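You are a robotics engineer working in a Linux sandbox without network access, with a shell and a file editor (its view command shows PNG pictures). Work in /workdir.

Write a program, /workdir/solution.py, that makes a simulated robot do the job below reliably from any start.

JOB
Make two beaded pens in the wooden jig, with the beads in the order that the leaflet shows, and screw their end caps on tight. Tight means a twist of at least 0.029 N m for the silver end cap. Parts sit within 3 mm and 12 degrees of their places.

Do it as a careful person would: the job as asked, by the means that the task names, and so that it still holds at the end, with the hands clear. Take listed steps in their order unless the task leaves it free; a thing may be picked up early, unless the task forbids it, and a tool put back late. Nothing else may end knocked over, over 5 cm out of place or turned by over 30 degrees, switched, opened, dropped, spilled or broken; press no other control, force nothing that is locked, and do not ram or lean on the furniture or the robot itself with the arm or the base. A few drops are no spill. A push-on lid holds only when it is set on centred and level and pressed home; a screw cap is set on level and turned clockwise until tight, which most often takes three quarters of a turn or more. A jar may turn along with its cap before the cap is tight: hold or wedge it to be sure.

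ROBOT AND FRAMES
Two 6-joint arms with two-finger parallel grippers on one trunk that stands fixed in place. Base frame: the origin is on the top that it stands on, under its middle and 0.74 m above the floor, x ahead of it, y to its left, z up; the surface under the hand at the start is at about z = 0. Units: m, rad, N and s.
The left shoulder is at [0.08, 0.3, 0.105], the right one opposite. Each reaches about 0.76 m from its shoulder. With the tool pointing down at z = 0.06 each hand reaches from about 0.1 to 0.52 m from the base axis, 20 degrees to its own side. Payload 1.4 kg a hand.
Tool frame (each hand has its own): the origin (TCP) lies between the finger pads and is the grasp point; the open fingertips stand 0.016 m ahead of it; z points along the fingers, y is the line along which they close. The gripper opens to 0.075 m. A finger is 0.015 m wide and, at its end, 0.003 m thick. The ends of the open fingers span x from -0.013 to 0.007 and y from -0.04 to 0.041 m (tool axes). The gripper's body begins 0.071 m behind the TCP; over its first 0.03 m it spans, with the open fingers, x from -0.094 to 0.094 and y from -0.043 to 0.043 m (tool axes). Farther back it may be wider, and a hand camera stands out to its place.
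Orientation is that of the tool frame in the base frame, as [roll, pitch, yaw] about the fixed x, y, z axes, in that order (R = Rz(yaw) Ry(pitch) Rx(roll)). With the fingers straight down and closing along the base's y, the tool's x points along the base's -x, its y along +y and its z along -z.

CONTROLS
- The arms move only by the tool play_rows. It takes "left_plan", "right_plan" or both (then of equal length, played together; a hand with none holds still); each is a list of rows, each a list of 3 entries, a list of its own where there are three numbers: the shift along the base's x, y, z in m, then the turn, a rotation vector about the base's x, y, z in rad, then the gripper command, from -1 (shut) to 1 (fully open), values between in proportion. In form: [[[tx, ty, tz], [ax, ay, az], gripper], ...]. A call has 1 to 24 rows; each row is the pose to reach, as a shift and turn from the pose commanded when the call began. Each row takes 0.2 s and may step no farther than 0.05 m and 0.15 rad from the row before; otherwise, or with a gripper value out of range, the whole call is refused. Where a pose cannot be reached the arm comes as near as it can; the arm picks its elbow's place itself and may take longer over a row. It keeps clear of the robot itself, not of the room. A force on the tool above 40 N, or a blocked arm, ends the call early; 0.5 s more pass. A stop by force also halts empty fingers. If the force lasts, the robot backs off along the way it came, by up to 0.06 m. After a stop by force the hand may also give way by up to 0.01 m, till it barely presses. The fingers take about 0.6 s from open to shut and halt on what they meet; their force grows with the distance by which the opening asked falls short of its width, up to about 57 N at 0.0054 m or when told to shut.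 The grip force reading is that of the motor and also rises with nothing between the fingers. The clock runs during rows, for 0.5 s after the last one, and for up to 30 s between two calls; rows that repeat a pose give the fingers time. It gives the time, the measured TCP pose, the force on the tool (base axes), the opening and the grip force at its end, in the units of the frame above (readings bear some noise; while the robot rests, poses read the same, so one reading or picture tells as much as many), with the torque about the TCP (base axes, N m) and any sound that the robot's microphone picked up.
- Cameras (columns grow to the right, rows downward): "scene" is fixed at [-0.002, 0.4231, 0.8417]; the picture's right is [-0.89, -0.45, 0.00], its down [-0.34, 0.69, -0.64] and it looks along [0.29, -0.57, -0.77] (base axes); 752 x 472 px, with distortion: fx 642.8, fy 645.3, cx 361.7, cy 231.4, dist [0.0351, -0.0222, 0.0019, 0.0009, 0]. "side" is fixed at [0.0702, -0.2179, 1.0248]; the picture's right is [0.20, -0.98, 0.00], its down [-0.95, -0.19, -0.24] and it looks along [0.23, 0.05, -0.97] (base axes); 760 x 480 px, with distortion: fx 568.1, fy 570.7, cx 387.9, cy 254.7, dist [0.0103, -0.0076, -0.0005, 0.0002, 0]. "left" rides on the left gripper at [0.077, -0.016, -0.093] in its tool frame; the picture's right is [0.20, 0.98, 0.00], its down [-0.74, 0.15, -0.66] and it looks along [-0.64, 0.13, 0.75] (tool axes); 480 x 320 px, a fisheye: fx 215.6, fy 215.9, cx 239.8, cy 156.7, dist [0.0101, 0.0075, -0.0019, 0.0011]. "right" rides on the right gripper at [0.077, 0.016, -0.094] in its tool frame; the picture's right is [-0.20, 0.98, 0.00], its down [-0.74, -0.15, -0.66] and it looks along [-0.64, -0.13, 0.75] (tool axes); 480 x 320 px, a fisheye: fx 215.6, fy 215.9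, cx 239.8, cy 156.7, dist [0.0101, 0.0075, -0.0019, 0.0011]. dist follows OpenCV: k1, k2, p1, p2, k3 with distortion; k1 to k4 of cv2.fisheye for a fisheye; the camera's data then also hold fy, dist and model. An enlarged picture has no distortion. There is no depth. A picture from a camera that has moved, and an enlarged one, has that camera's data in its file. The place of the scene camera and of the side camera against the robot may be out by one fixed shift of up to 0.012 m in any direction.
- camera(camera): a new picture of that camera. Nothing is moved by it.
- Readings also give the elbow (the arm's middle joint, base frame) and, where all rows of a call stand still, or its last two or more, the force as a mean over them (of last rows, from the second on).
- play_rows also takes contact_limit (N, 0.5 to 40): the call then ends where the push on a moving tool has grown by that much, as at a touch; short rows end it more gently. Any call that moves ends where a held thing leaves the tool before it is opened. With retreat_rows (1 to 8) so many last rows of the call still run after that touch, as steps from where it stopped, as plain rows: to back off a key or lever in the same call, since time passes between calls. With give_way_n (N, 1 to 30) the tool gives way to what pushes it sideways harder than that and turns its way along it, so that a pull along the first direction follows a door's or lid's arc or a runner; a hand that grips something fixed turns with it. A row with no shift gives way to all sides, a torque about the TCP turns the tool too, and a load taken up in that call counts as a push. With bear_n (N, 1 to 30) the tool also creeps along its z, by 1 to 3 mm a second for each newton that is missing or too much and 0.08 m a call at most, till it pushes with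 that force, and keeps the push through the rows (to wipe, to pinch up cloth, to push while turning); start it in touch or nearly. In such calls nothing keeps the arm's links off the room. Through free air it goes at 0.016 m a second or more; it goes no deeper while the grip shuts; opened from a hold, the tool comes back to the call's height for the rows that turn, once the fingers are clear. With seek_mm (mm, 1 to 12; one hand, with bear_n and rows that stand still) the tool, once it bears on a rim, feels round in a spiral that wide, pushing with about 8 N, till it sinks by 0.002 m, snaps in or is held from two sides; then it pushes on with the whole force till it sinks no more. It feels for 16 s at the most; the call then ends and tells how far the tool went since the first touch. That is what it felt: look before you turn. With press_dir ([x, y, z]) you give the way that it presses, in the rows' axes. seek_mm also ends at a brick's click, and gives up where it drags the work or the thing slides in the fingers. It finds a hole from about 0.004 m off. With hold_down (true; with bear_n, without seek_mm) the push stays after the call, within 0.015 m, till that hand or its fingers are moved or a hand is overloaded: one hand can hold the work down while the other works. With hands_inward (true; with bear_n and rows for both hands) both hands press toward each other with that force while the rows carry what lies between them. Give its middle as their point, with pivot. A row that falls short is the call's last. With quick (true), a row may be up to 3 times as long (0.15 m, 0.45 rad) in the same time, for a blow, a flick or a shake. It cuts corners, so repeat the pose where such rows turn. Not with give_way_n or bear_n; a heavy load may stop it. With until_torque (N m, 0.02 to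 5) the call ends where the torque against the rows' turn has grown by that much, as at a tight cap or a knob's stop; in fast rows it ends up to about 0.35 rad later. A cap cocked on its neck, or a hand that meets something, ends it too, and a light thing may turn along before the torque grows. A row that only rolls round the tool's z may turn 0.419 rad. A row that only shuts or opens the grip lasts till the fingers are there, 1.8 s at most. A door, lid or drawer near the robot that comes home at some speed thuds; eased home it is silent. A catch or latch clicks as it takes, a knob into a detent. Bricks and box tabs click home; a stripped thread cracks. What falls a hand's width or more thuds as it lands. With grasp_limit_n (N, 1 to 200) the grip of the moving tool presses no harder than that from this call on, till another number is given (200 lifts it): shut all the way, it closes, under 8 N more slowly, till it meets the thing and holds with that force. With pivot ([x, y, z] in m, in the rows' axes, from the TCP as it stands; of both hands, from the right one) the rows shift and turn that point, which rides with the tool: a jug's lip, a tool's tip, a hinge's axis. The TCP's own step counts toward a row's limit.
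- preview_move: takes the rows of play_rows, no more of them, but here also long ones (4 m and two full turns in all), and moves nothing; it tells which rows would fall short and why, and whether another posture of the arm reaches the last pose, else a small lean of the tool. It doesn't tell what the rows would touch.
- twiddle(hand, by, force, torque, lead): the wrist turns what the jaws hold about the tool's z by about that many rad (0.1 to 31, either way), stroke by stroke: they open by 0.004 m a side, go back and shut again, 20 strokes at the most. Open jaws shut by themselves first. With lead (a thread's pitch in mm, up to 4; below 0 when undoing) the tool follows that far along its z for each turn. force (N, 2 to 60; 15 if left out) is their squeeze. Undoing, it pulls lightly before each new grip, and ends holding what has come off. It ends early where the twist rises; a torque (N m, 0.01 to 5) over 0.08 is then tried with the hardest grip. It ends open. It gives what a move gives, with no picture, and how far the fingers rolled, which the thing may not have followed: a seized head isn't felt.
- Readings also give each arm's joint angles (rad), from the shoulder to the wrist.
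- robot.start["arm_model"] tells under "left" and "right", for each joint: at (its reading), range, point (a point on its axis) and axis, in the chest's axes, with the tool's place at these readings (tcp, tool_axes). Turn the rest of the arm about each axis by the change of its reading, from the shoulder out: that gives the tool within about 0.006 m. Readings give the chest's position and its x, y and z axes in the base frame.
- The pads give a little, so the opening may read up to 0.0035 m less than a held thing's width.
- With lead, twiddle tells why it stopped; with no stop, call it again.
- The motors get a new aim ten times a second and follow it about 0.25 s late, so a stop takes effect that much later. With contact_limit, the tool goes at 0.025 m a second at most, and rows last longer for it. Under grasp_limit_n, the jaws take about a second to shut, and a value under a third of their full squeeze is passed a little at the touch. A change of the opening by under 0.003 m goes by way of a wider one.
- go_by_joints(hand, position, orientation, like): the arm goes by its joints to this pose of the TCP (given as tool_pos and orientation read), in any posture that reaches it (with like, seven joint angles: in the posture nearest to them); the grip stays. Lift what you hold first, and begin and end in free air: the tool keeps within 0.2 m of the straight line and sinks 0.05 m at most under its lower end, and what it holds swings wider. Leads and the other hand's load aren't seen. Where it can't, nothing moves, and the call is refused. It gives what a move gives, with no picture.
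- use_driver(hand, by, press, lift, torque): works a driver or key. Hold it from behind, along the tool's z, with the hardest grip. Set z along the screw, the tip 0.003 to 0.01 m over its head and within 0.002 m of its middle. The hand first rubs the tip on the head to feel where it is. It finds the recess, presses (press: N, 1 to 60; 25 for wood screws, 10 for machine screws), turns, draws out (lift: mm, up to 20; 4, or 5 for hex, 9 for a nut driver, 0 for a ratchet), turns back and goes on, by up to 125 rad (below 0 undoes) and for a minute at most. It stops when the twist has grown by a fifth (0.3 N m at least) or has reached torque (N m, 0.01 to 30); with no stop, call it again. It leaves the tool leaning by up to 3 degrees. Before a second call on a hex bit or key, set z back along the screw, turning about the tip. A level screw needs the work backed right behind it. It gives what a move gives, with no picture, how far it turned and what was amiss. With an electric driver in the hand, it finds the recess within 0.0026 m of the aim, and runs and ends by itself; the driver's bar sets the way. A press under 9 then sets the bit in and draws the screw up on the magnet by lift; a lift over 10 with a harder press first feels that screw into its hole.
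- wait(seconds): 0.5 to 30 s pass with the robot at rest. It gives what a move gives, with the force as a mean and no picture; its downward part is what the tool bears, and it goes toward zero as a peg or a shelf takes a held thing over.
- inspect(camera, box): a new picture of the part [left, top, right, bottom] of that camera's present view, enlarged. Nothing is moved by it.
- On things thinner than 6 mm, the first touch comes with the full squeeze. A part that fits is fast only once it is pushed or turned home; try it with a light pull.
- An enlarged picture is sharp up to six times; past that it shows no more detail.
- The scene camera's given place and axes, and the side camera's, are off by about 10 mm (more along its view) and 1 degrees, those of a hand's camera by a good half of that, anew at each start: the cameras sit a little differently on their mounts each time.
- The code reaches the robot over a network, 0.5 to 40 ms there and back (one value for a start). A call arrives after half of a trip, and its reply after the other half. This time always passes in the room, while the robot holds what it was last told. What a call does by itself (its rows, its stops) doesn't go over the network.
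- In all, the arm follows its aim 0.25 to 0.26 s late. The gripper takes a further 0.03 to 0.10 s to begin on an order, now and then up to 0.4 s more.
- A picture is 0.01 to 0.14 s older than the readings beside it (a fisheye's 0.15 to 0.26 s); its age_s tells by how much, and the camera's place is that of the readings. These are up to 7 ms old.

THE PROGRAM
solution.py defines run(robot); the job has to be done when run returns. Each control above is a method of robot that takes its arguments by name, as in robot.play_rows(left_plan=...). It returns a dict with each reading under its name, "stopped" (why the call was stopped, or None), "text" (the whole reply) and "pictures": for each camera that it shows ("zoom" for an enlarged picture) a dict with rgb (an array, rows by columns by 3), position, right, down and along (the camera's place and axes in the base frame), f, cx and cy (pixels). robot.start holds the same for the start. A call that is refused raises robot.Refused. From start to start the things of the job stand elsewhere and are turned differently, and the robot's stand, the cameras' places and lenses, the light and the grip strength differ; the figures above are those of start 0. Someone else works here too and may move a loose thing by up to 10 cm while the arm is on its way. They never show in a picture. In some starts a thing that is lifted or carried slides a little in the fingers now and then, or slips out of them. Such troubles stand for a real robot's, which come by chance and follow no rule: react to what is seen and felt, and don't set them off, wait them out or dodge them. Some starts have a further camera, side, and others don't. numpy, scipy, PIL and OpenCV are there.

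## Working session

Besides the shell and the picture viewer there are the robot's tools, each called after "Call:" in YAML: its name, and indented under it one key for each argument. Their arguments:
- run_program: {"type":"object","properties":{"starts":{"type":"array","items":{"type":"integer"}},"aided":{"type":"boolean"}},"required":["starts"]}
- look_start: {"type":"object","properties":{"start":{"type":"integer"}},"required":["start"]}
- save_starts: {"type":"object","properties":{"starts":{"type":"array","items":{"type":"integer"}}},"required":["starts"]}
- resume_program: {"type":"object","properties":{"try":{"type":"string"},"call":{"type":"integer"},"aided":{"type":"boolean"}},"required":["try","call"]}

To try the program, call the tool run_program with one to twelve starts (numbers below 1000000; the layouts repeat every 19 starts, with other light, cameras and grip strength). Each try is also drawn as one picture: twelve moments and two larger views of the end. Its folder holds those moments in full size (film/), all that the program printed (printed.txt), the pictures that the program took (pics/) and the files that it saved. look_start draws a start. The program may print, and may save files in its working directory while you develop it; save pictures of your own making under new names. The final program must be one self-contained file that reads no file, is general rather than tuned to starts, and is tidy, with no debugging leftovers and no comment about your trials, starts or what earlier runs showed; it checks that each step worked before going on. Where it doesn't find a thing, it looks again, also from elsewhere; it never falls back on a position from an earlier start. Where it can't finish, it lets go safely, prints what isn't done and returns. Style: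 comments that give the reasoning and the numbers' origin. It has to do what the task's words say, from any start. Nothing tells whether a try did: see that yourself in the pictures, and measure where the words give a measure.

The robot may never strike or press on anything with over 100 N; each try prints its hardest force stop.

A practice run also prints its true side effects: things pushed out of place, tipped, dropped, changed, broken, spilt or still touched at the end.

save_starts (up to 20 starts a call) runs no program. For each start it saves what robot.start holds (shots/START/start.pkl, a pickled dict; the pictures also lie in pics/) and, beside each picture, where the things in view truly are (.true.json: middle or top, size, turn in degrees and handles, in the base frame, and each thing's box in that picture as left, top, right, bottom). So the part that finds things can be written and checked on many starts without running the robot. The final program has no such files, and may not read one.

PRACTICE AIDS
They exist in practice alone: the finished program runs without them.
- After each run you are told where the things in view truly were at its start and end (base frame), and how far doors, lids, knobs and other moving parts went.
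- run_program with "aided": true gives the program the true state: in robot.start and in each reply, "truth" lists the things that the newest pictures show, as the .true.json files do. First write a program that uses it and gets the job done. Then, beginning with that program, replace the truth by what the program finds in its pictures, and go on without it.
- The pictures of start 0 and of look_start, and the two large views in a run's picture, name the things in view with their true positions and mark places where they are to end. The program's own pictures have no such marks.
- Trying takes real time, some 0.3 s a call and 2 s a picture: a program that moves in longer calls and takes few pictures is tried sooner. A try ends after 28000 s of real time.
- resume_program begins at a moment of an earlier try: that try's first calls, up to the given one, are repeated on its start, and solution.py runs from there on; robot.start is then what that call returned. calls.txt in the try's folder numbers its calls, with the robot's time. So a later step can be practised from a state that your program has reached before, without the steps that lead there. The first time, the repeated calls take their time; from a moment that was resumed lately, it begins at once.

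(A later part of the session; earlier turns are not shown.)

Call:
run_program:
  starts: [304,306,307,308,309,310,311,312,313,314,316,317]

```text
start 304: the program ran to its end; ended at 1045 s after 813 calls; force stops 0; side effects: none; picture: runs/066_start304/film.png
truly, at the start (base frame, m): pen blank middle [0.417, 0.09, 0.082], turned -85.0 degrees; purple round bead middle [0.346, 0.235, 0.008], turned 160.0 degrees; black daisy bead middle [0.25, -0.042, 0.009], turned -87.0 degrees; yellow drum bead middle [0.248, -0.083, 0.007], turned 98.0 degrees; pink round bead middle [0.093, 0.008, 0.007], turned 30.0 degrees; pen blank middle [0.421, 0.018, 0.082], turned -85.0 degrees; purple round bead middle [0.211, -0.092, 0.008], turned 100.0 degrees; black daisy bead middle [0.376, -0.259, 0.009], turned -11.0 degrees; yellow drum bead middle [0.272, -0.29, 0.017], turned 130.0 degrees; pink round bead middle [0.331, -0.459, 0.007], turned 139.0 degrees; silver end cap middle [0.322, 0.072, 0.017], turned -45.0 degrees; silver end cap middle [0.425, -0.064, 0.007], turned 18.0 degrees; bearing cover middle [0.365, 0.3, 0.005], turned -87.0 degrees; bearing cover middle [0.365, 0.36, 0.005], turned -93.0 degrees; catch tray middle [0.48, 0.325, 0.009], turned -90.0 degrees; crank handle middle [0.237, 0.321, 0.009], turned -90.0 degrees
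truly, at the end (base frame, m): pen blank middle [0.325, -0.13, 0.082], turned -156.0 degrees; purple round bead middle [0.325, -0.13, 0.1], turned 59.0 degrees; black daisy bead middle [0.325, -0.05, 0.117], turned -123.0 degrees; yellow drum bead middle [0.325, -0.13, 0.133], turned 80.0 degrees; pink round bead middle [0.325, -0.13, 0.146], turned 112.0 degrees; pen blank middle [0.325, -0.05, 0.082], turned -95.0 degrees; purple round bead middle [0.325, -0.05, 0.1], turned 112.0 degrees; black daisy bead middle [0.325, -0.13, 0.117], turned 12.0 degrees; yellow drum bead middle [0.325, -0.05, 0.133], turned 144.0 degrees; pink round bead middle [0.325, -0.05, 0.146], turned -136.0 degrees; silver end cap middle [0.325, -0.13, 0.159], turned -149.0 degrees; silver end cap middle [0.325, -0.05, 0.159], turned -114.0 degrees; crank handle middle [0.237, 0.321, 0.009], turned -90.0 degrees; bead board middle [0.216, -0.304, 0.008], turned -112.0 degrees; bearing cover middle [0.365, 0.3, 0.005], turned -87.0 degrees; bearing cover middle [0.365, 0.36, 0.005], turned -93.0 degrees
Both pens are made.

start 306: the program ran to its end; ended at 1222 s after 1032 calls; force stops 0; side effects: none; picture: runs/066_start306/film.png
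truly, at the start (base frame, m): pen blank middle [0.483, 0.256, 0.082], turned -70.0 degrees; purple round bead middle [0.616, 0.264, 0.008], turned -115.0 degrees; black daisy bead middle [0.491, 0.081, 0.009], turned 81.0 degrees; yellow drum bead middle [0.326, 0.191, 0.017], turned -151.0 degrees; pink round bead middle [0.443, 0.109, 0.007], turned -141.0 degrees; pen blank middle [0.506, 0.188, 0.082], turned -70.0 degrees; purple round bead middle [0.183, -0.159, 0.008], turned -56.0 degrees; black daisy bead middle [0.303, 0.084, 0.009], turned 143.0 degrees; yellow drum bead middle [0.386, -0.292, 0.007], turned 84.0 degrees; pink round bead middle [0.211, -0.235, 0.007], turned -69.0 degrees; silver end cap middle [0.479, -0.071, 0.007], turned 84.0 degrees; silver end cap middle [0.448, -0.108, 0.007], turned -5.0 degrees; bearing cover middle [0.415, 0.4, 0.005], turned -87.0 degrees; pen blank rack middle [0.494, 0.222, 0.02], turned -70.0 degrees; bead board middle [0.315, 0.21, 0.008], turned -73.0 degrees; bead board middle [0.412, -0.183, 0.008], turned -96.0 degrees
truly, at the end (base frame, m): pen blank middle [0.375, 0.05, 0.082], turned -154.0 degrees; purple round bead middle [0.375, -0.029, 0.1], turned -139.0 degrees; black daisy bead middle [0.376, 0.05, 0.117], turned 72.0 degrees; yellow drum bead middle [0.376, 0.05, 0.133], turned 168.0 degrees; pink round bead middle [0.374, -0.029, 0.146], turned -133.0 degrees; pen blank middle [0.375, -0.03, 0.082], turned 147.0 degrees; purple round bead middle [0.376, 0.05, 0.1], turned -21.0 degrees; black daisy bead middle [0.375, -0.029, 0.117], turned 131.0 degrees; yellow drum bead middle [0.374, -0.029, 0.133], turned 124.0 degrees; pink round bead middle [0.376, 0.05, 0.146], turned -28.0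 degrees; silver end cap middle [0.375, 0.05, 0.159], turned 26.0 degrees; silver end cap middle [0.375, -0.03, 0.159], turned 107.0 degrees; crank handle middle [0.287, 0.421, 0.009], turned -90.0 degrees; bead board middle [0.315, 0.21, 0.008], turned -73.0 degrees; bearing cover middle [0.415, 0.4, 0.005], turned -87.0 degrees; bead board middle [0.412, -0.183, 0.008], turned -96.0 degrees
Trouble: the purple bead is not where it was seen
Both pens are made.

start 307: the program ran to its end; ended at 1250 s after 1109 calls; force stops 0; side effects: none; picture: runs/066_start307/film.png
truly, at the start (base frame, m): pen blank middle [0.518, 0.24, 0.082], turned -100.0 degrees; purple round bead middle [0.227, 0.063, 0.008], turned 23.0 degrees; black daisy bead middle [0.499, 0.109, 0.009], turned 173.0 degrees; yellow drum bead middle [0.232, -0.028, 0.007], turned 120.0 degrees; pink round bead middle [0.279, 0.051, 0.007], turned -20.0 degrees; pen blank middle [0.503, 0.17, 0.082], turned -100.0 degrees; purple round bead middle [0.246, -0.316, 0.008], turned -118.0 degrees; black daisy bead middle [0.35, -0.234, 0.019], turned -152.0 degrees; yellow drum bead middle [0.227, -0.202, 0.007], turned 8.0 degrees; pink round bead middle [0.517, 0.015, 0.007], turned -46.0 degrees; silver end cap middle [0.368, 0.271, 0.007], turned 124.0 degrees; silver end cap middle [0.386, -0.253, 0.017], turned -104.0 degrees; bearing cover middle [0.415, 0.35, 0.005], turned -87.0 degrees; bead board middle [0.358, -0.266, 0.008], turned -90.0 degrees; bearing cover middle [0.415, 0.41, 0.005], turned -93.0 degrees; pen blank rack middle [0.51, 0.205, 0.02], turned -100.0 degrees
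truly, at the end (base frame, m): pen blank middle [0.375, 0.0, 0.082], turned -156.0 degrees; purple round bead middle [0.375, -0.08, 0.1], turned -21.0 degrees; black daisy bead middle [0.375, 0.0, 0.117], turned 67.0 degrees; yellow drum bead middle [0.375, 0.0, 0.133], turned 108.0 degrees; pink round bead middle [0.375, 0.0, 0.146], turned -39.0 degrees; pen blank middle [0.375, -0.08, 0.082], turned 145.0 degrees; purple round bead middle [0.375, 0.0, 0.1], turned -33.0 degrees; black daisy bead middle [0.375, -0.08, 0.117], turned -140.0 degrees; yellow drum bead middle [0.375, -0.08, 0.133], turned -21.0 degrees; pink round bead middle [0.375, -0.08, 0.146], turned 1.0 degrees; silver end cap middle [0.375, 0.0, 0.159], turned 7.0 degrees; silver end cap middle [0.375, -0.08, 0.159], turned -130.0 degrees; crank handle middle [0.287, 0.371, 0.009], turned -90.0 degrees; bead board middle [0.355, 0.16, 0.008], turned -90.0 degrees; bearing cover middle [0.415, 0.35, 0.005], turned -87.0 degrees; bearing cover middle [0.415, 0.41, 0.005], turned -93.0 degrees
Trouble: the end cap does not go onto the rod
Trouble: the end cap does not go onto the rod
Both pens are made.

start 308: the program ran to its end; ended at 991 s after 809 calls; force stops 0; side effects: none; picture: runs/066_start308/film.png
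truly, at the start (base frame, m): pen blank middle [0.492, 0.153, 0.082], turned -73.0 degrees; purple round bead middle [0.406, -0.131, 0.008], turned -66.0 degrees; black daisy bead middle [0.229, 0.13, 0.009], turned 150.0 degrees; yellow drum bead middle [0.245, -0.185, 0.007], turned 121.0 degrees; pink round bead middle [0.219, 0.065, 0.007], turned -33.0 degrees; pen blank middle [0.51, 0.083, 0.082], turned -73.0 degrees; purple round bead middle [0.256, -0.082, 0.008], turned -67.0 degrees; black daisy bead middle [0.458, -0.159, 0.009], turned 133.0 degrees; yellow drum bead middle [0.379, -0.044, 0.007], turned 169.0 degrees; pink round bead middle [0.427, -0.088, 0.007], turned -12.0 degrees; silver end cap middle [0.322, 0.159, 0.017], turned -82.0 degrees; silver end cap middle [0.412, -0.215, 0.007], turned 118.0 degrees; bearing cover middle [0.365, 0.3, 0.005], turned -87.0 degrees; bearing cover middle [0.365, 0.36, 0.005], turned -93.0 degrees; catch tray middle [0.48, 0.325, 0.009], turned -90.0 degrees; bead board middle [0.305, -0.29, 0.008], turned -90.0 degrees
truly, at the end (base frame, m): pen blank middle [0.325, -0.13, 0.082], turned -154.0 degrees; purple round bead middle [0.324, -0.13, 0.1], turned -33.0 degrees; black daisy bead middle [0.325, -0.13, 0.117], turned 82.0 degrees; yellow drum bead middle [0.324, -0.13, 0.133], turned 75.0 degrees; pink round bead middle [0.324, -0.05, 0.146], turned -66.0 degrees; pen blank middle [0.325, -0.05, 0.082], turned -95.0 degrees; purple round bead middle [0.324, -0.05, 0.1], turned -68.0 degrees; black daisy bead middle [0.324, -0.05, 0.117], turned 146.0 degrees; yellow drum bead middle [0.324, -0.05, 0.133], turned -150.0 degrees; pink round bead middle [0.325, -0.13, 0.146], turned -60.0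 degrees; silver end cap middle [0.325, -0.05, 0.159], turned -143.0 degrees; silver end cap middle [0.325, -0.13, 0.159], turned 82.0 degrees; crank handle middle [0.237, 0.321, 0.009], turned -90.0 degrees; bead board middle [0.305, -0.29, 0.008], turned -90.0 degrees; bearing cover middle [0.365, 0.3, 0.005], turned -87.0 degrees; bearing cover middle [0.365, 0.36, 0.005], turned -93.0 degrees
Both pens are made.

start 309: the program ran to its end; ended at 978 s after 784 calls; force stops 0; side effects: none; picture: runs/066_start309/film.png
truly, at the start (base frame, m): pen blank middle [0.464, 0.183, 0.082], turned -75.0 degrees; purple round bead middle [0.562, 0.213, 0.008], turned -96.0 degrees; black daisy bead middle [0.246, -0.07, 0.009], turned -56.0 degrees; yellow drum bead middle [0.44, -0.072, 0.007], turned 6.0 degrees; pink round bead middle [0.299, -0.085, 0.007], turned -51.0 degrees; pen blank middle [0.48, 0.113, 0.082], turned -75.0 degrees; purple round bead middle [0.224, -0.129, 0.008], turned -56.0 degrees; black daisy bead middle [0.267, -0.313, 0.009], turned 53.0 degrees; yellow drum bead middle [0.43, -0.166, 0.007], turned -27.0 degrees; pink round bead middle [0.463, -0.124, 0.007], turned -110.0 degrees; silver end cap middle [0.461, 0.025, 0.007], turned 135.0 degrees; silver end cap middle [0.471, -0.202, 0.007], turned 48.0 degrees; bearing cover middle [0.415, 0.35, 0.005], turned -87.0 degrees; bead board middle [0.355, -0.24, 0.008], turned -90.0 degrees; bearing cover middle [0.415, 0.41, 0.005], turned -93.0 degrees; crank handle middle [0.287, 0.371, 0.009], turned -90.0 degrees
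truly, at the end (base frame, m): pen blank middle [0.375, -0.08, 0.082], turned -153.0 degrees; purple round bead middle [0.375, -0.079, 0.1], turned -139.0 degrees; black daisy bead middle [0.375, -0.001, 0.117], turned -55.0 degrees; yellow drum bead middle [0.375, 0.0, 0.133], turned -64.0 degrees; pink round bead middle [0.375, 0.0, 0.146], turned -40.0 degrees; pen blank middle [0.375, 0.0, 0.082], turned -95.0 degrees; purple round bead middle [0.375, 0.0, 0.1], turned -42.0 degrees; black daisy bead middle [0.374, -0.08, 0.117], turned 120.0 degrees; yellow drum bead middle [0.375, -0.08, 0.133], turned -29.0 degrees; pink round bead middle [0.374, -0.079, 0.146], turned -103.0 degrees; silver end cap middle [0.375, 0.0, 0.159], turned 12.0 degrees; silver end cap middle [0.375, -0.079, 0.159], turned 1.0 degrees; crank handle middle [0.287, 0.371, 0.009], turned -90.0 degrees; bead board middle [0.355, -0.24, 0.008], turned -90.0 degrees; bead board middle [0.355, 0.16, 0.008], turned -90.0 degrees; bearing cover middle [0.415, 0.35, 0.005], turned -87.0 degrees
Both pens are made.

start 310: the program ran to its end; ended at 1033 s after 805 calls; force stops 0; side effects: none; picture: runs/066_start310/film.png
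truly, at the start (base frame, m): pen blank middle [0.463, 0.227, 0.082], turned -84.0 degrees; purple round bead middle [0.26, 0.033, 0.008], turned -111.0 degrees; black daisy bead middle [0.304, 0.006, 0.009], turned -84.0 degrees; yellow drum bead middle [0.601, 0.09, 0.007], turned -155.0 degrees; pink round bead middle [0.535, 0.247, 0.007], turned 40.0 degrees; pen blank middle [0.467, 0.155, 0.082], turned -84.0 degrees; purple round bead middle [0.198, -0.116, 0.008], turned 61.0 degrees; black daisy bead middle [0.229, -0.035, 0.009], turned -22.0 degrees; yellow drum bead middle [0.457, -0.199, 0.007], turned -4.0 degrees; pink round bead middle [0.155, -0.164, 0.007], turned 145.0 degrees; silver end cap middle [0.443, 0.067, 0.007], turned 48.0 degrees; silver end cap middle [0.191, -0.026, 0.007], turned -67.0 degrees; bearing cover middle [0.415, 0.35, 0.005], turned -87.0 degrees; bead board middle [0.355, -0.24, 0.008], turned -90.0 degrees; pen blank rack middle [0.464, 0.191, 0.02], turned -84.0 degrees; bearing cover middle [0.415, 0.41, 0.005], turned -93.0 degrees
truly, at the end (base frame, m): pen blank middle [0.375, -0.08, 0.082], turned -96.0 degrees; purple round bead middle [0.375, -0.08, 0.1], turned -138.0 degrees; black daisy bead middle [0.375, -0.001, 0.117], turned -124.0 degrees; yellow drum bead middle [0.375, -0.001, 0.133], turned 170.0 degrees; pink round bead middle [0.375, -0.001, 0.146], turned -32.0 degrees; pen blank middle [0.375, 0.0, 0.082], turned -33.0 degrees; purple round bead middle [0.375, -0.001, 0.1], turned 77.0 degrees; black daisy bead middle [0.375, -0.08, 0.117], turned -46.0 degrees; yellow drum bead middle [0.376, -0.08, 0.133], turned 15.0 degrees; pink round bead middle [0.375, -0.08, 0.146], turned 168.0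 degrees; silver end cap middle [0.375, -0.001, 0.159], turned -11.0 degrees; silver end cap middle [0.375, -0.08, 0.159], turned -153.0 degrees; crank handle middle [0.287, 0.371, 0.009], turned -90.0 degrees; bead board middle [0.355, -0.24, 0.008], turned -90.0 degrees; bead board middle [0.355, 0.16, 0.008], turned -90.0 degrees; bearing cover middle [0.415, 0.35, 0.005], turned -87.0 degrees
Both pens are made.

start 311: the program ran to its end; ended at 1138 s after 915 calls; force stops 0; side effects: none; picture: runs/066_start311/film.png
truly, at the start (base frame, m): pen blank middle [0.513, 0.19, 0.082], turned -97.0 degrees; purple round bead middle [0.684, 0.076, 0.008], turned 151.0 degrees; black daisy bead middle [0.456, -0.062, 0.009], turned -132.0 degrees; yellow drum bead middle [0.306, 0.272, 0.007], turned -145.0 degrees; pink round bead middle [0.44, 0.173, 0.007], turned -115.0 degrees; pen blank middle [0.501, 0.119, 0.082], turned -97.0 degrees; purple round bead middle [0.264, -0.245, 0.008], turned -8.0 degrees; black daisy bead middle [0.412, -0.245, 0.009], turned 28.0 degrees; yellow drum bead middle [0.277, -0.122, 0.017], turned 33.0 degrees; pink round bead middle [0.227, -0.044, 0.008], turned 93.0 degrees; silver end cap middle [0.197, 0.043, 0.007], turned 153.0 degrees; silver end cap middle [0.419, -0.201, 0.007], turned 141.0 degrees; bearing cover middle [0.415, 0.35, 0.005], turned -87.0 degrees; bearing cover middle [0.415, 0.41, 0.005], turned -93.0 degrees; crank handle middle [0.287, 0.371, 0.009], turned -90.0 degrees; bead board middle [0.355, 0.16, 0.008], turned -90.0 degrees
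truly, at the end (base frame, m): pen blank middle [0.375, -0.08, 0.082], turned -154.0 degrees; purple round bead middle [0.375, 0.0, 0.1], turned 113.0 degrees; black daisy bead middle [0.375, 0.0, 0.117], turned 170.0 degrees; yellow drum bead middle [0.375, 0.0, 0.133], turned 177.0 degrees; pink round bead middle [0.375, -0.08, 0.146], turned -136.0 degrees; pen blank middle [0.375, 0.0, 0.082], turned -155.0 degrees; purple round bead middle [0.374, -0.08, 0.1], turned 36.0 degrees; black daisy bead middle [0.374, -0.08, 0.117], turned 54.0 degrees; yellow drum bead middle [0.375, -0.08, 0.133], turned 0.0 degrees; pink round bead middle [0.375, 0.0, 0.146], turned 120.0 degrees; silver end cap middle [0.375, 0.0, 0.159], turned 78.0 degrees; silver end cap middle [0.375, -0.08, 0.159], turned 74.0 degrees; crank handle middle [0.287, 0.371, 0.009], turned -90.0 degrees; bead board middle [0.355, 0.16, 0.008], turned -90.0 degrees; bearing cover middle [0.415, 0.35, 0.005], turned -87.0 degrees; bead board middle [0.275, -0.125, 0.008], turned -73.0 degrees
Both pens are made.

start 312: the program ran to its end; ended at 1104 s after 905 calls; force stops 0; side effects: none; picture: runs/066_start312/film.png
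truly, at the start (base frame, m): pen blank middle [0.557, 0.208, 0.082], turned -98.0 degrees; purple round bead middle [0.234, 0.197, 0.008], turned -67.0 degrees; black daisy bead middle [0.474, 0.158, 0.009], turned 36.0 degrees; yellow drum bead middle [0.193, -0.062, 0.007], turned -61.0 degrees; pink round bead middle [0.328, 0.027, 0.007], turned -26.0 degrees; pen blank middle [0.545, 0.137, 0.082], turned -98.0 degrees; purple round bead middle [0.503, -0.002, 0.008], turned 163.0 degrees; black daisy bead middle [0.502, -0.092, 0.009], turned 50.0 degrees; yellow drum bead middle [0.257, -0.162, 0.007], turned -156.0 degrees; pink round bead middle [0.482, -0.137, 0.007], turned -50.0 degrees; silver end cap middle [0.238, 0.026, 0.007], turned 124.0 degrees; silver end cap middle [0.45, -0.27, 0.007], turned 170.0 degrees; bearing cover middle [0.415, 0.35, 0.005], turned -87.0 degrees; bead board middle [0.355, -0.24, 0.008], turned -90.0 degrees; bearing cover middle [0.415, 0.41, 0.005], turned -93.0 degrees; crank handle middle [0.287, 0.371, 0.009], turned -90.0 degrees
truly, at the end (base frame, m): pen blank middle [0.375, 0.0, 0.082], turned -155.0 degrees; purple round bead middle [0.375, 0.0, 0.1], turned -116.0 degrees; black daisy bead middle [0.375, -0.081, 0.117], turned 27.0 degrees; yellow drum bead middle [0.375, 0.001, 0.133], turned -34.0 degrees; pink round bead middle [0.375, -0.08, 0.146], turned -53.0 degrees; pen blank middle [0.375, -0.08, 0.082], turned 145.0 degrees; purple round bead middle [0.375, -0.08, 0.1], turned -134.0 degrees; black daisy bead middle [0.375, 0.0, 0.117], turned 64.0 degrees; yellow drum bead middle [0.375, -0.08, 0.133], turned -164.0 degrees; pink round bead middle [0.375, 0.001, 0.146], turned -26.0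 degrees; silver end cap middle [0.375, -0.08, 0.159], turned 26.0 degrees; silver end cap middle [0.375, 0.0, 0.159], turned 131.0 degrees; crank handle middle [0.287, 0.371, 0.009], turned -90.0 degrees; bead board middle [0.355, -0.24, 0.008], turned -90.0 degrees; bead board middle [0.355, 0.16, 0.008], turned -90.0 degrees; bearing cover middle [0.415, 0.35, 0.005], turned -87.0 degrees
Trouble: the purple bead is not where it was seen
Both pens are made.

start 313: the program ran to its end; ended at 1198 s after 946 calls; force stops 0; side effects: none; picture: runs/066_start313/film.png
truly, at the start (base frame, m): pen blank middle [0.483, 0.183, 0.082], turned -100.0 degrees; purple round bead middle [0.327, 0.182, 0.018], turned -121.0 degrees; black daisy bead middle [0.421, 0.249, 0.009], turned -125.0 degrees; yellow drum bead middle [0.218, -0.041, 0.007], turned -8.0 degrees; pink round bead middle [0.639, 0.141, 0.007], turned -133.0 degrees; pen blank middle [0.468, 0.113, 0.082], turned -100.0 degrees; purple round bead middle [0.513, -0.172, 0.008], turned 1.0 degrees; black daisy bead middle [0.302, -0.026, 0.009], turned 164.0 degrees; yellow drum bead middle [0.243, -0.171, 0.007], turned -108.0 degrees; pink round bead middle [0.473, -0.083, 0.007], turned -171.0 degrees; silver end cap middle [0.391, 0.291, 0.007], turned 94.0 degrees; silver end cap middle [0.45, -0.233, 0.007], turned 99.0 degrees; bearing cover middle [0.415, 0.35, 0.005], turned -87.0 degrees; bead board middle [0.355, -0.24, 0.008], turned -90.0 degrees; bearing cover middle [0.415, 0.41, 0.005], turned -93.0 degrees; crank handle middle [0.287, 0.371, 0.009], turned -90.0 degrees
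truly, at the end (base frame, m): pen blank middle [0.375, -0.08, 0.082], turned -95.0 degrees; purple round bead middle [0.375, 0.001, 0.1], turned -159.0 degrees; black daisy bead middle [0.375, -0.08, 0.117], turned -169.0 degrees; yellow drum bead middle [0.375, -0.08, 0.133], turned -44.0 degrees; pink round bead middle [0.375, 0.0, 0.146], turned -176.0 degrees; pen blank middle [0.375, 0.0, 0.082], turned -35.0 degrees; purple round bead middle [0.375, -0.08, 0.1], turned 9.0 degrees; black daisy bead middle [0.375, 0.0, 0.117], turned 177.0 degrees; yellow drum bead middle [0.375, 0.001, 0.133], turned -86.0 degrees; pink round bead middle [0.375, -0.08, 0.146], turned 151.0 degrees; silver end cap middle [0.375, 0.0, 0.159], turned -121.0 degrees; silver end cap middle [0.375, -0.08, 0.159], turned 49.0 degrees; crank handle middle [0.287, 0.371, 0.009], turned -90.0 degrees; bead board middle [0.355, -0.24, 0.008], turned -90.0 degrees; bead board middle [0.288, 0.18, 0.008], turned -99.0 degrees; bearing cover middle [0.415, 0.35, 0.005], turned -87.0 degrees
Trouble: the yellow bead is not where it was seen
Both pens are made.

start 314: the program ran to its end; ended at 1065 s after 852 calls; force stops 0; side effects: none; picture: runs/066_start314/film.png
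truly, at the start (base frame, m): pen blank middle [0.432, 0.194, 0.082], turned -115.0 degrees; purple round bead middle [0.189, -0.129, 0.008], turned 35.0 degrees; black daisy bead middle [0.119, -0.133, 0.009], turned -157.0 degrees; yellow drum bead middle [0.543, 0.232, 0.007], turned -37.0 degrees; pink round bead middle [0.342, -0.022, 0.007], turned -136.0 degrees; pen blank middle [0.399, 0.13, 0.082], turned -115.0 degrees; purple round bead middle [0.364, -0.122, 0.008], turned -23.0 degrees; black daisy bead middle [0.174, -0.241, 0.01], turned -43.0 degrees; yellow drum bead middle [0.034, -0.134, 0.007], turned 86.0 degrees; pink round bead middle [0.384, -0.202, 0.007], turned -123.0 degrees; silver end cap middle [0.222, 0.006, 0.007], turned -48.0 degrees; silver end cap middle [0.231, -0.139, 0.007], turned 115.0 degrees; catch tray middle [0.43, 0.375, 0.009], turned -90.0 degrees; bearing cover middle [0.315, 0.35, 0.005], turned -87.0 degrees; pen blank rack middle [0.415, 0.163, 0.02], turned -115.0 degrees; leaflet middle [0.518, -0.167, 0.133], turned -90.0 degrees
truly, at the end (base frame, m): pen blank middle [0.275, -0.08, 0.082], turned -153.0 degrees; purple round bead middle [0.275, 0.0, 0.1], turned 48.0 degrees; black daisy bead middle [0.274, 0.0, 0.117], turned -116.0 degrees; yellow drum bead middle [0.275, -0.08, 0.133], turned -81.0 degrees; pink round bead middle [0.275, -0.081, 0.146], turned 153.0 degrees; pen blank middle [0.275, 0.0, 0.082], turned -96.0 degrees; purple round bead middle [0.275, -0.081, 0.1], turned -21.0 degrees; black daisy bead middle [0.275, -0.081, 0.117], turned 56.0 degrees; yellow drum bead middle [0.275, 0.0, 0.133], turned 75.0 degrees; pink round bead middle [0.275, 0.0, 0.146], turned -118.0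 degrees; silver end cap middle [0.275, 0.0, 0.159], turned -54.0 degrees; silver end cap middle [0.275, -0.081, 0.159], turned 50.0 degrees; bead board middle [0.255, -0.24, 0.008], turned -90.0 degrees; crank handle middle [0.187, 0.371, 0.009], turned -90.0 degrees; bearing cover middle [0.315, 0.35, 0.005], turned -87.0 degrees; bearing cover middle [0.315, 0.41, 0.005], turned -93.0 degrees
Trouble: the right arm finds no free way
Both pens are made.

start 316: the program ran to its end; ended at 1197 s after 953 calls; force stops 0; side effects: none; picture: runs/066_start316/film.png
truly, at the start (base frame, m): pen blank middle [0.397, 0.196, 0.082], turned -90.0 degrees; purple round bead middle [0.402, -0.045, 0.008], turned -5.0 degrees; black daisy bead middle [0.214, 0.283, 0.009], turned 22.0 degrees; yellow drum bead middle [0.217, 0.046, 0.007], turned -21.0 degrees; pink round bead middle [0.299, 0.286, 0.007], turned -62.0 degrees; pen blank middle [0.394, 0.124, 0.082], turned -90.0 degrees; purple round bead middle [0.386, -0.083, 0.008], turned 92.0 degrees; black daisy bead middle [0.351, -0.158, 0.009], turned -154.0 degrees; yellow drum bead middle [0.257, -0.387, 0.007], turned 107.0 degrees; pink round bead middle [0.311, -0.162, 0.007], turned 9.0 degrees; silver end cap middle [0.232, -0.135, 0.007], turned 91.0 degrees; silver end cap middle [0.325, -0.081, 0.007], turned 15.0 degrees; catch tray middle [0.43, 0.375, 0.009], turned -90.0 degrees; bearing cover middle [0.315, 0.35, 0.005], turned -87.0 degrees; pen blank rack middle [0.395, 0.16, 0.02], turned -90.0 degrees; bearing cover middle [0.315, 0.41, 0.005], turned -93.0 degrees
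truly, at the end (base frame, m): pen blank middle [0.275, -0.08, 0.082], turned -95.0 degrees; purple round bead middle [0.275, 0.001, 0.1], turned -10.0 degrees; black daisy bead middle [0.275, -0.08, 0.117], turned -97.0 degrees; yellow drum bead middle [0.275, -0.08, 0.133], turned -56.0 degrees; pink round bead middle [0.276, 0.0, 0.146], turned -157.0 degrees; pen blank middle [0.275, 0.0, 0.082], turned -93.0 degrees; purple round bead middle [0.275, -0.08, 0.1], turned 85.0 degrees; black daisy bead middle [0.275, 0.001, 0.117], turned -147.0 degrees; yellow drum bead middle [0.276, 0.001, 0.133], turned -155.0 degrees; pink round bead middle [0.275, -0.08, 0.146], turned 13.0 degrees; silver end cap middle [0.275, -0.08, 0.159], turned 16.0 degrees; silver end cap middle [0.275, 0.0, 0.159], turned 67.0 degrees; bead board middle [0.255, -0.24, 0.008], turned -90.0 degrees; crank handle middle [0.187, 0.371, 0.009], turned -90.0 degrees; bearing cover middle [0.315, 0.35, 0.005], turned -87.0 degrees; bearing cover middle [0.315, 0.41, 0.005], turned -93.0 degrees
Trouble: the load has slipped out of the fingers
Both pens are made.

start 317: the program ran to its end; ended at 1196 s after 970 calls; force stops 0; side effects: none; picture: runs/066_start317/film.png
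truly, at the start (base frame, m): pen blank middle [0.471, 0.302, 0.082], turned -113.0 degrees; purple round bead middle [0.167, 0.367, 0.008], turned 45.0 degrees; black daisy bead middle [0.307, 0.326, 0.019], turned -162.0 degrees; yellow drum bead middle [0.235, 0.18, 0.007], turned 14.0 degrees; pink round bead middle [0.289, 0.2, 0.007], turned -110.0 degrees; pen blank middle [0.441, 0.237, 0.082], turned -113.0 degrees; purple round bead middle [0.357, -0.203, 0.008], turned -74.0 degrees; black daisy bead middle [0.398, -0.14, 0.009], turned -13.0 degrees; yellow drum bead middle [0.1, 0.026, 0.007], turned -82.0 degrees; pink round bead middle [0.367, -0.031, 0.007], turned -88.0 degrees; silver end cap middle [0.359, 0.371, 0.006], turned -87.0 degrees; silver end cap middle [0.396, 0.056, 0.007], turned -153.0 degrees; pen blank rack middle [0.456, 0.27, 0.02], turned -113.0 degrees; bead board middle [0.273, 0.306, 0.008], turned -90.0 degrees; bearing cover middle [0.315, 0.45, 0.005], turned -87.0 degrees; catch tray middle [0.43, 0.475, 0.009], turned -90.0 degrees
truly, at the end (base frame, m): pen blank middle [0.275, 0.1, 0.082], turned -148.0 degrees; purple round bead middle [0.274, 0.1, 0.1], turned -65.0 degrees; black daisy bead middle [0.274, 0.02, 0.117], turned 90.0 degrees; yellow drum bead middle [0.274, 0.02, 0.133], turned -75.0 degrees; pink round bead middle [0.274, 0.1, 0.146], turned -129.0 degrees; pen blank middle [0.275, 0.02, 0.082], turned 146.0 degrees; purple round bead middle [0.275, 0.02, 0.1], turned -43.0 degrees; black daisy bead middle [0.274, 0.1, 0.117], turned 37.0 degrees; yellow drum bead middle [0.274, 0.1, 0.133], turned -131.0 degrees; pink round bead middle [0.274, 0.02, 0.146], turned -56.0 degrees; silver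 end cap middle [0.275, 0.02, 0.159], turned -71.0 degrees; silver end cap middle [0.274, 0.1, 0.159], turned 131.0 degrees; bead board middle [0.273, 0.306, 0.008], turned -90.0 degrees; bead board middle [0.255, -0.14, 0.008], turned -90.0 degrees; crank handle middle [0.187, 0.471, 0.009], turned -90.0 degrees; bearing cover middle [0.315, 0.45, 0.005], turned -87.0 degrees
Trouble: the yellow bead is not where it was seen
Both pens are made.
```

```bash
cd /workdir && ls && cmp solution.py tmp/solution_clean2.py && wc -l solution.py src/* && ls runs | tail -20 && ls shots | wc -l
```

```text
__pycache__
dev
pics
runs
shots
solution.py
src
start0
tmp
  2458 solution.py
   166 src/a_geom.py
   358 src/b_arm.py
   200 src/c_shape.py
   170 src/d_calib.py
   177 src/e_scene.py
   123 src/f_space.py
   253 src/g_things.py
   171 src/h_survey.py
   193 src/h_y_fit.py
   678 src/i_job.py
  4947 total
064_start226
064_start227
065_start229
065_start239
065_start242
065_start243
065_start244
065_start246
066_start304
066_start306
066_start307
066_start308
066_start309
066_start310
066_start311
066_start312
066_start313
066_start314
066_start316
066_start317
19
```

```bash
cd /workdir && ls shots/0 shots/0/pics; cat shots/0/pics/*scene.true.json | head -80; ls runs/066_start307 | head; cat runs/066_start307/printed.txt
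```

```text
shots/0:
pics
start.pkl

shots/0/pics:
000_left.json
000_left.png
000_left.true.json
000_right.json
000_right.png
000_right.true.json
000_scene.json
000_scene.png
000_scene.true.json
000_side.json
000_side.png
000_side.true.json
{"time_s": 0.0, "things": [{"name": "pen blank", "centre": [0.417, 0.09, 0.082], "size": [0.013, 0.011, 0.153], "yaw": -85.0, "tilt": 1, "foot_top_z": [0.005, 0.158], "box": [193, 269, 218, 320]}, {"name": "purple round bead", "centre": [0.346, 0.235, 0.008], "size": [0.019, 0.019, 0.015], "yaw": 160.0, "tilt": 0, "foot_top_z": [0.0, 0.015]}, {"name": "black daisy bead", "centre": [0.25, -0.042, 0.009], "size": [0.022, 0.022, 0.018], "yaw": -87.0, "tilt": 0, "foot_top_z": [0.0, 0.018], "box": [347, 294, 361, 307]}, {"name": "yellow drum bead", "centre": [0.248, -0.083, 0.007], "size": [0.016, 0.016, 0.014], "yaw": 98.0, "tilt": 0, "foot_top_z": [0.0, 0.014], "box": [363, 276, 372, 288]}, {"name": "pink round bead", "centre": [0.093, 0.008, 0.007], "size": [0.017, 0.017, 0.013], "yaw": 30.0, "tilt": 0, "foot_top_z": [0.0, 0.013], "box": [430, 364, 441, 376]}, {"name": "pen blank", "centre": [0.421, 0.018, 0.082], "size": [0.013, 0.011, 0.153], "yaw": -85.0, "tilt": 1, "foot_top_z": [0.005, 0.158], "box": [223, 229, 241, 283]}, {"name": "purple round bead", "centre": [0.211, -0.092, 0.008], "size": [0.019, 0.019, 0.015], "yaw": 100.0, "tilt": 0, "foot_top_z": [0.0, 0.015], "box": [386, 280, 397, 292]}, {"name": "black daisy bead", "centre": [0.376, -0.259, 0.009], "size": [0.022, 0.022, 0.018], "yaw": -11.0, "tilt": 0, "foot_top_z": [0.0, 0.018], "box": [341, 176, 353, 188]}, {"name": "yellow drum bead", "centre": [0.272, -0.29, 0.017], "size": [0.016, 0.016, 0.014], "yaw": 130.0, "tilt": 0, "foot_top_z": [0.01, 0.024], "box": [403, 181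, 412, 191]}, {"name": "pink round bead", "centre": [0.331, -0.459, 0.007], "size": [0.017, 0.017, 0.013], "yaw": 139.0, "tilt": 0, "foot_top_z": [0.0, 0.013], "box": [410, 117, 418, 126]}, {"name": "silver end cap", "centre": [0.322, 0.072, 0.017], "size": [0.013, 0.013, 0.013], "yaw": -45.0, "tilt": 0, "foot_top_z": [0.01, 0.023], "box": [271, 334, 280, 345]}, {"name": "silver end cap", "centre": [0.425, -0.064, 0.007], "size": [0.013, 0.013, 0.013], "yaw": 18.0, "tilt": 0, "foot_top_z": [0.0, 0.013], "box": [262, 247, 270, 257]}, {"name": "bearing cover", "centre": [0.365, 0.3, 0.005], "size": [0.022, 0.104, 0.01], "yaw": -87.0, "tilt": 0, "foot_top_z": [0.0, 0.01], "box": [118, 446, 174, 478]}, {"name": "bearing cover", "centre": [0.365, 0.36, 0.005], "size": [0.022, 0.104, 0.01], "yaw": -93.0, "tilt": 0, "foot_top_z": [0.0, 0.01]}, {"name": "catch tray", "centre": [0.48, 0.325, 0.009], "size": [0.145, 0.058, 0.018], "yaw": -90.0, "tilt": 0, "foot_top_z": [0.0, 0.018], "box": [21, 391, 118, 479]}, {"name": "crank handle", "centre": [0.237, 0.321, 0.009], "size": [0.076, 0.018, 0.078], "yaw": -90.0, "tilt": 90, "foot_top_z": [0.0, 0.018]}]}calls.txt
film
film.png
pics
printed.txt
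solution.py
Trouble: the end cap does not go onto the rod
Trouble: the end cap does not go onto the rod
Both pens are made.
```

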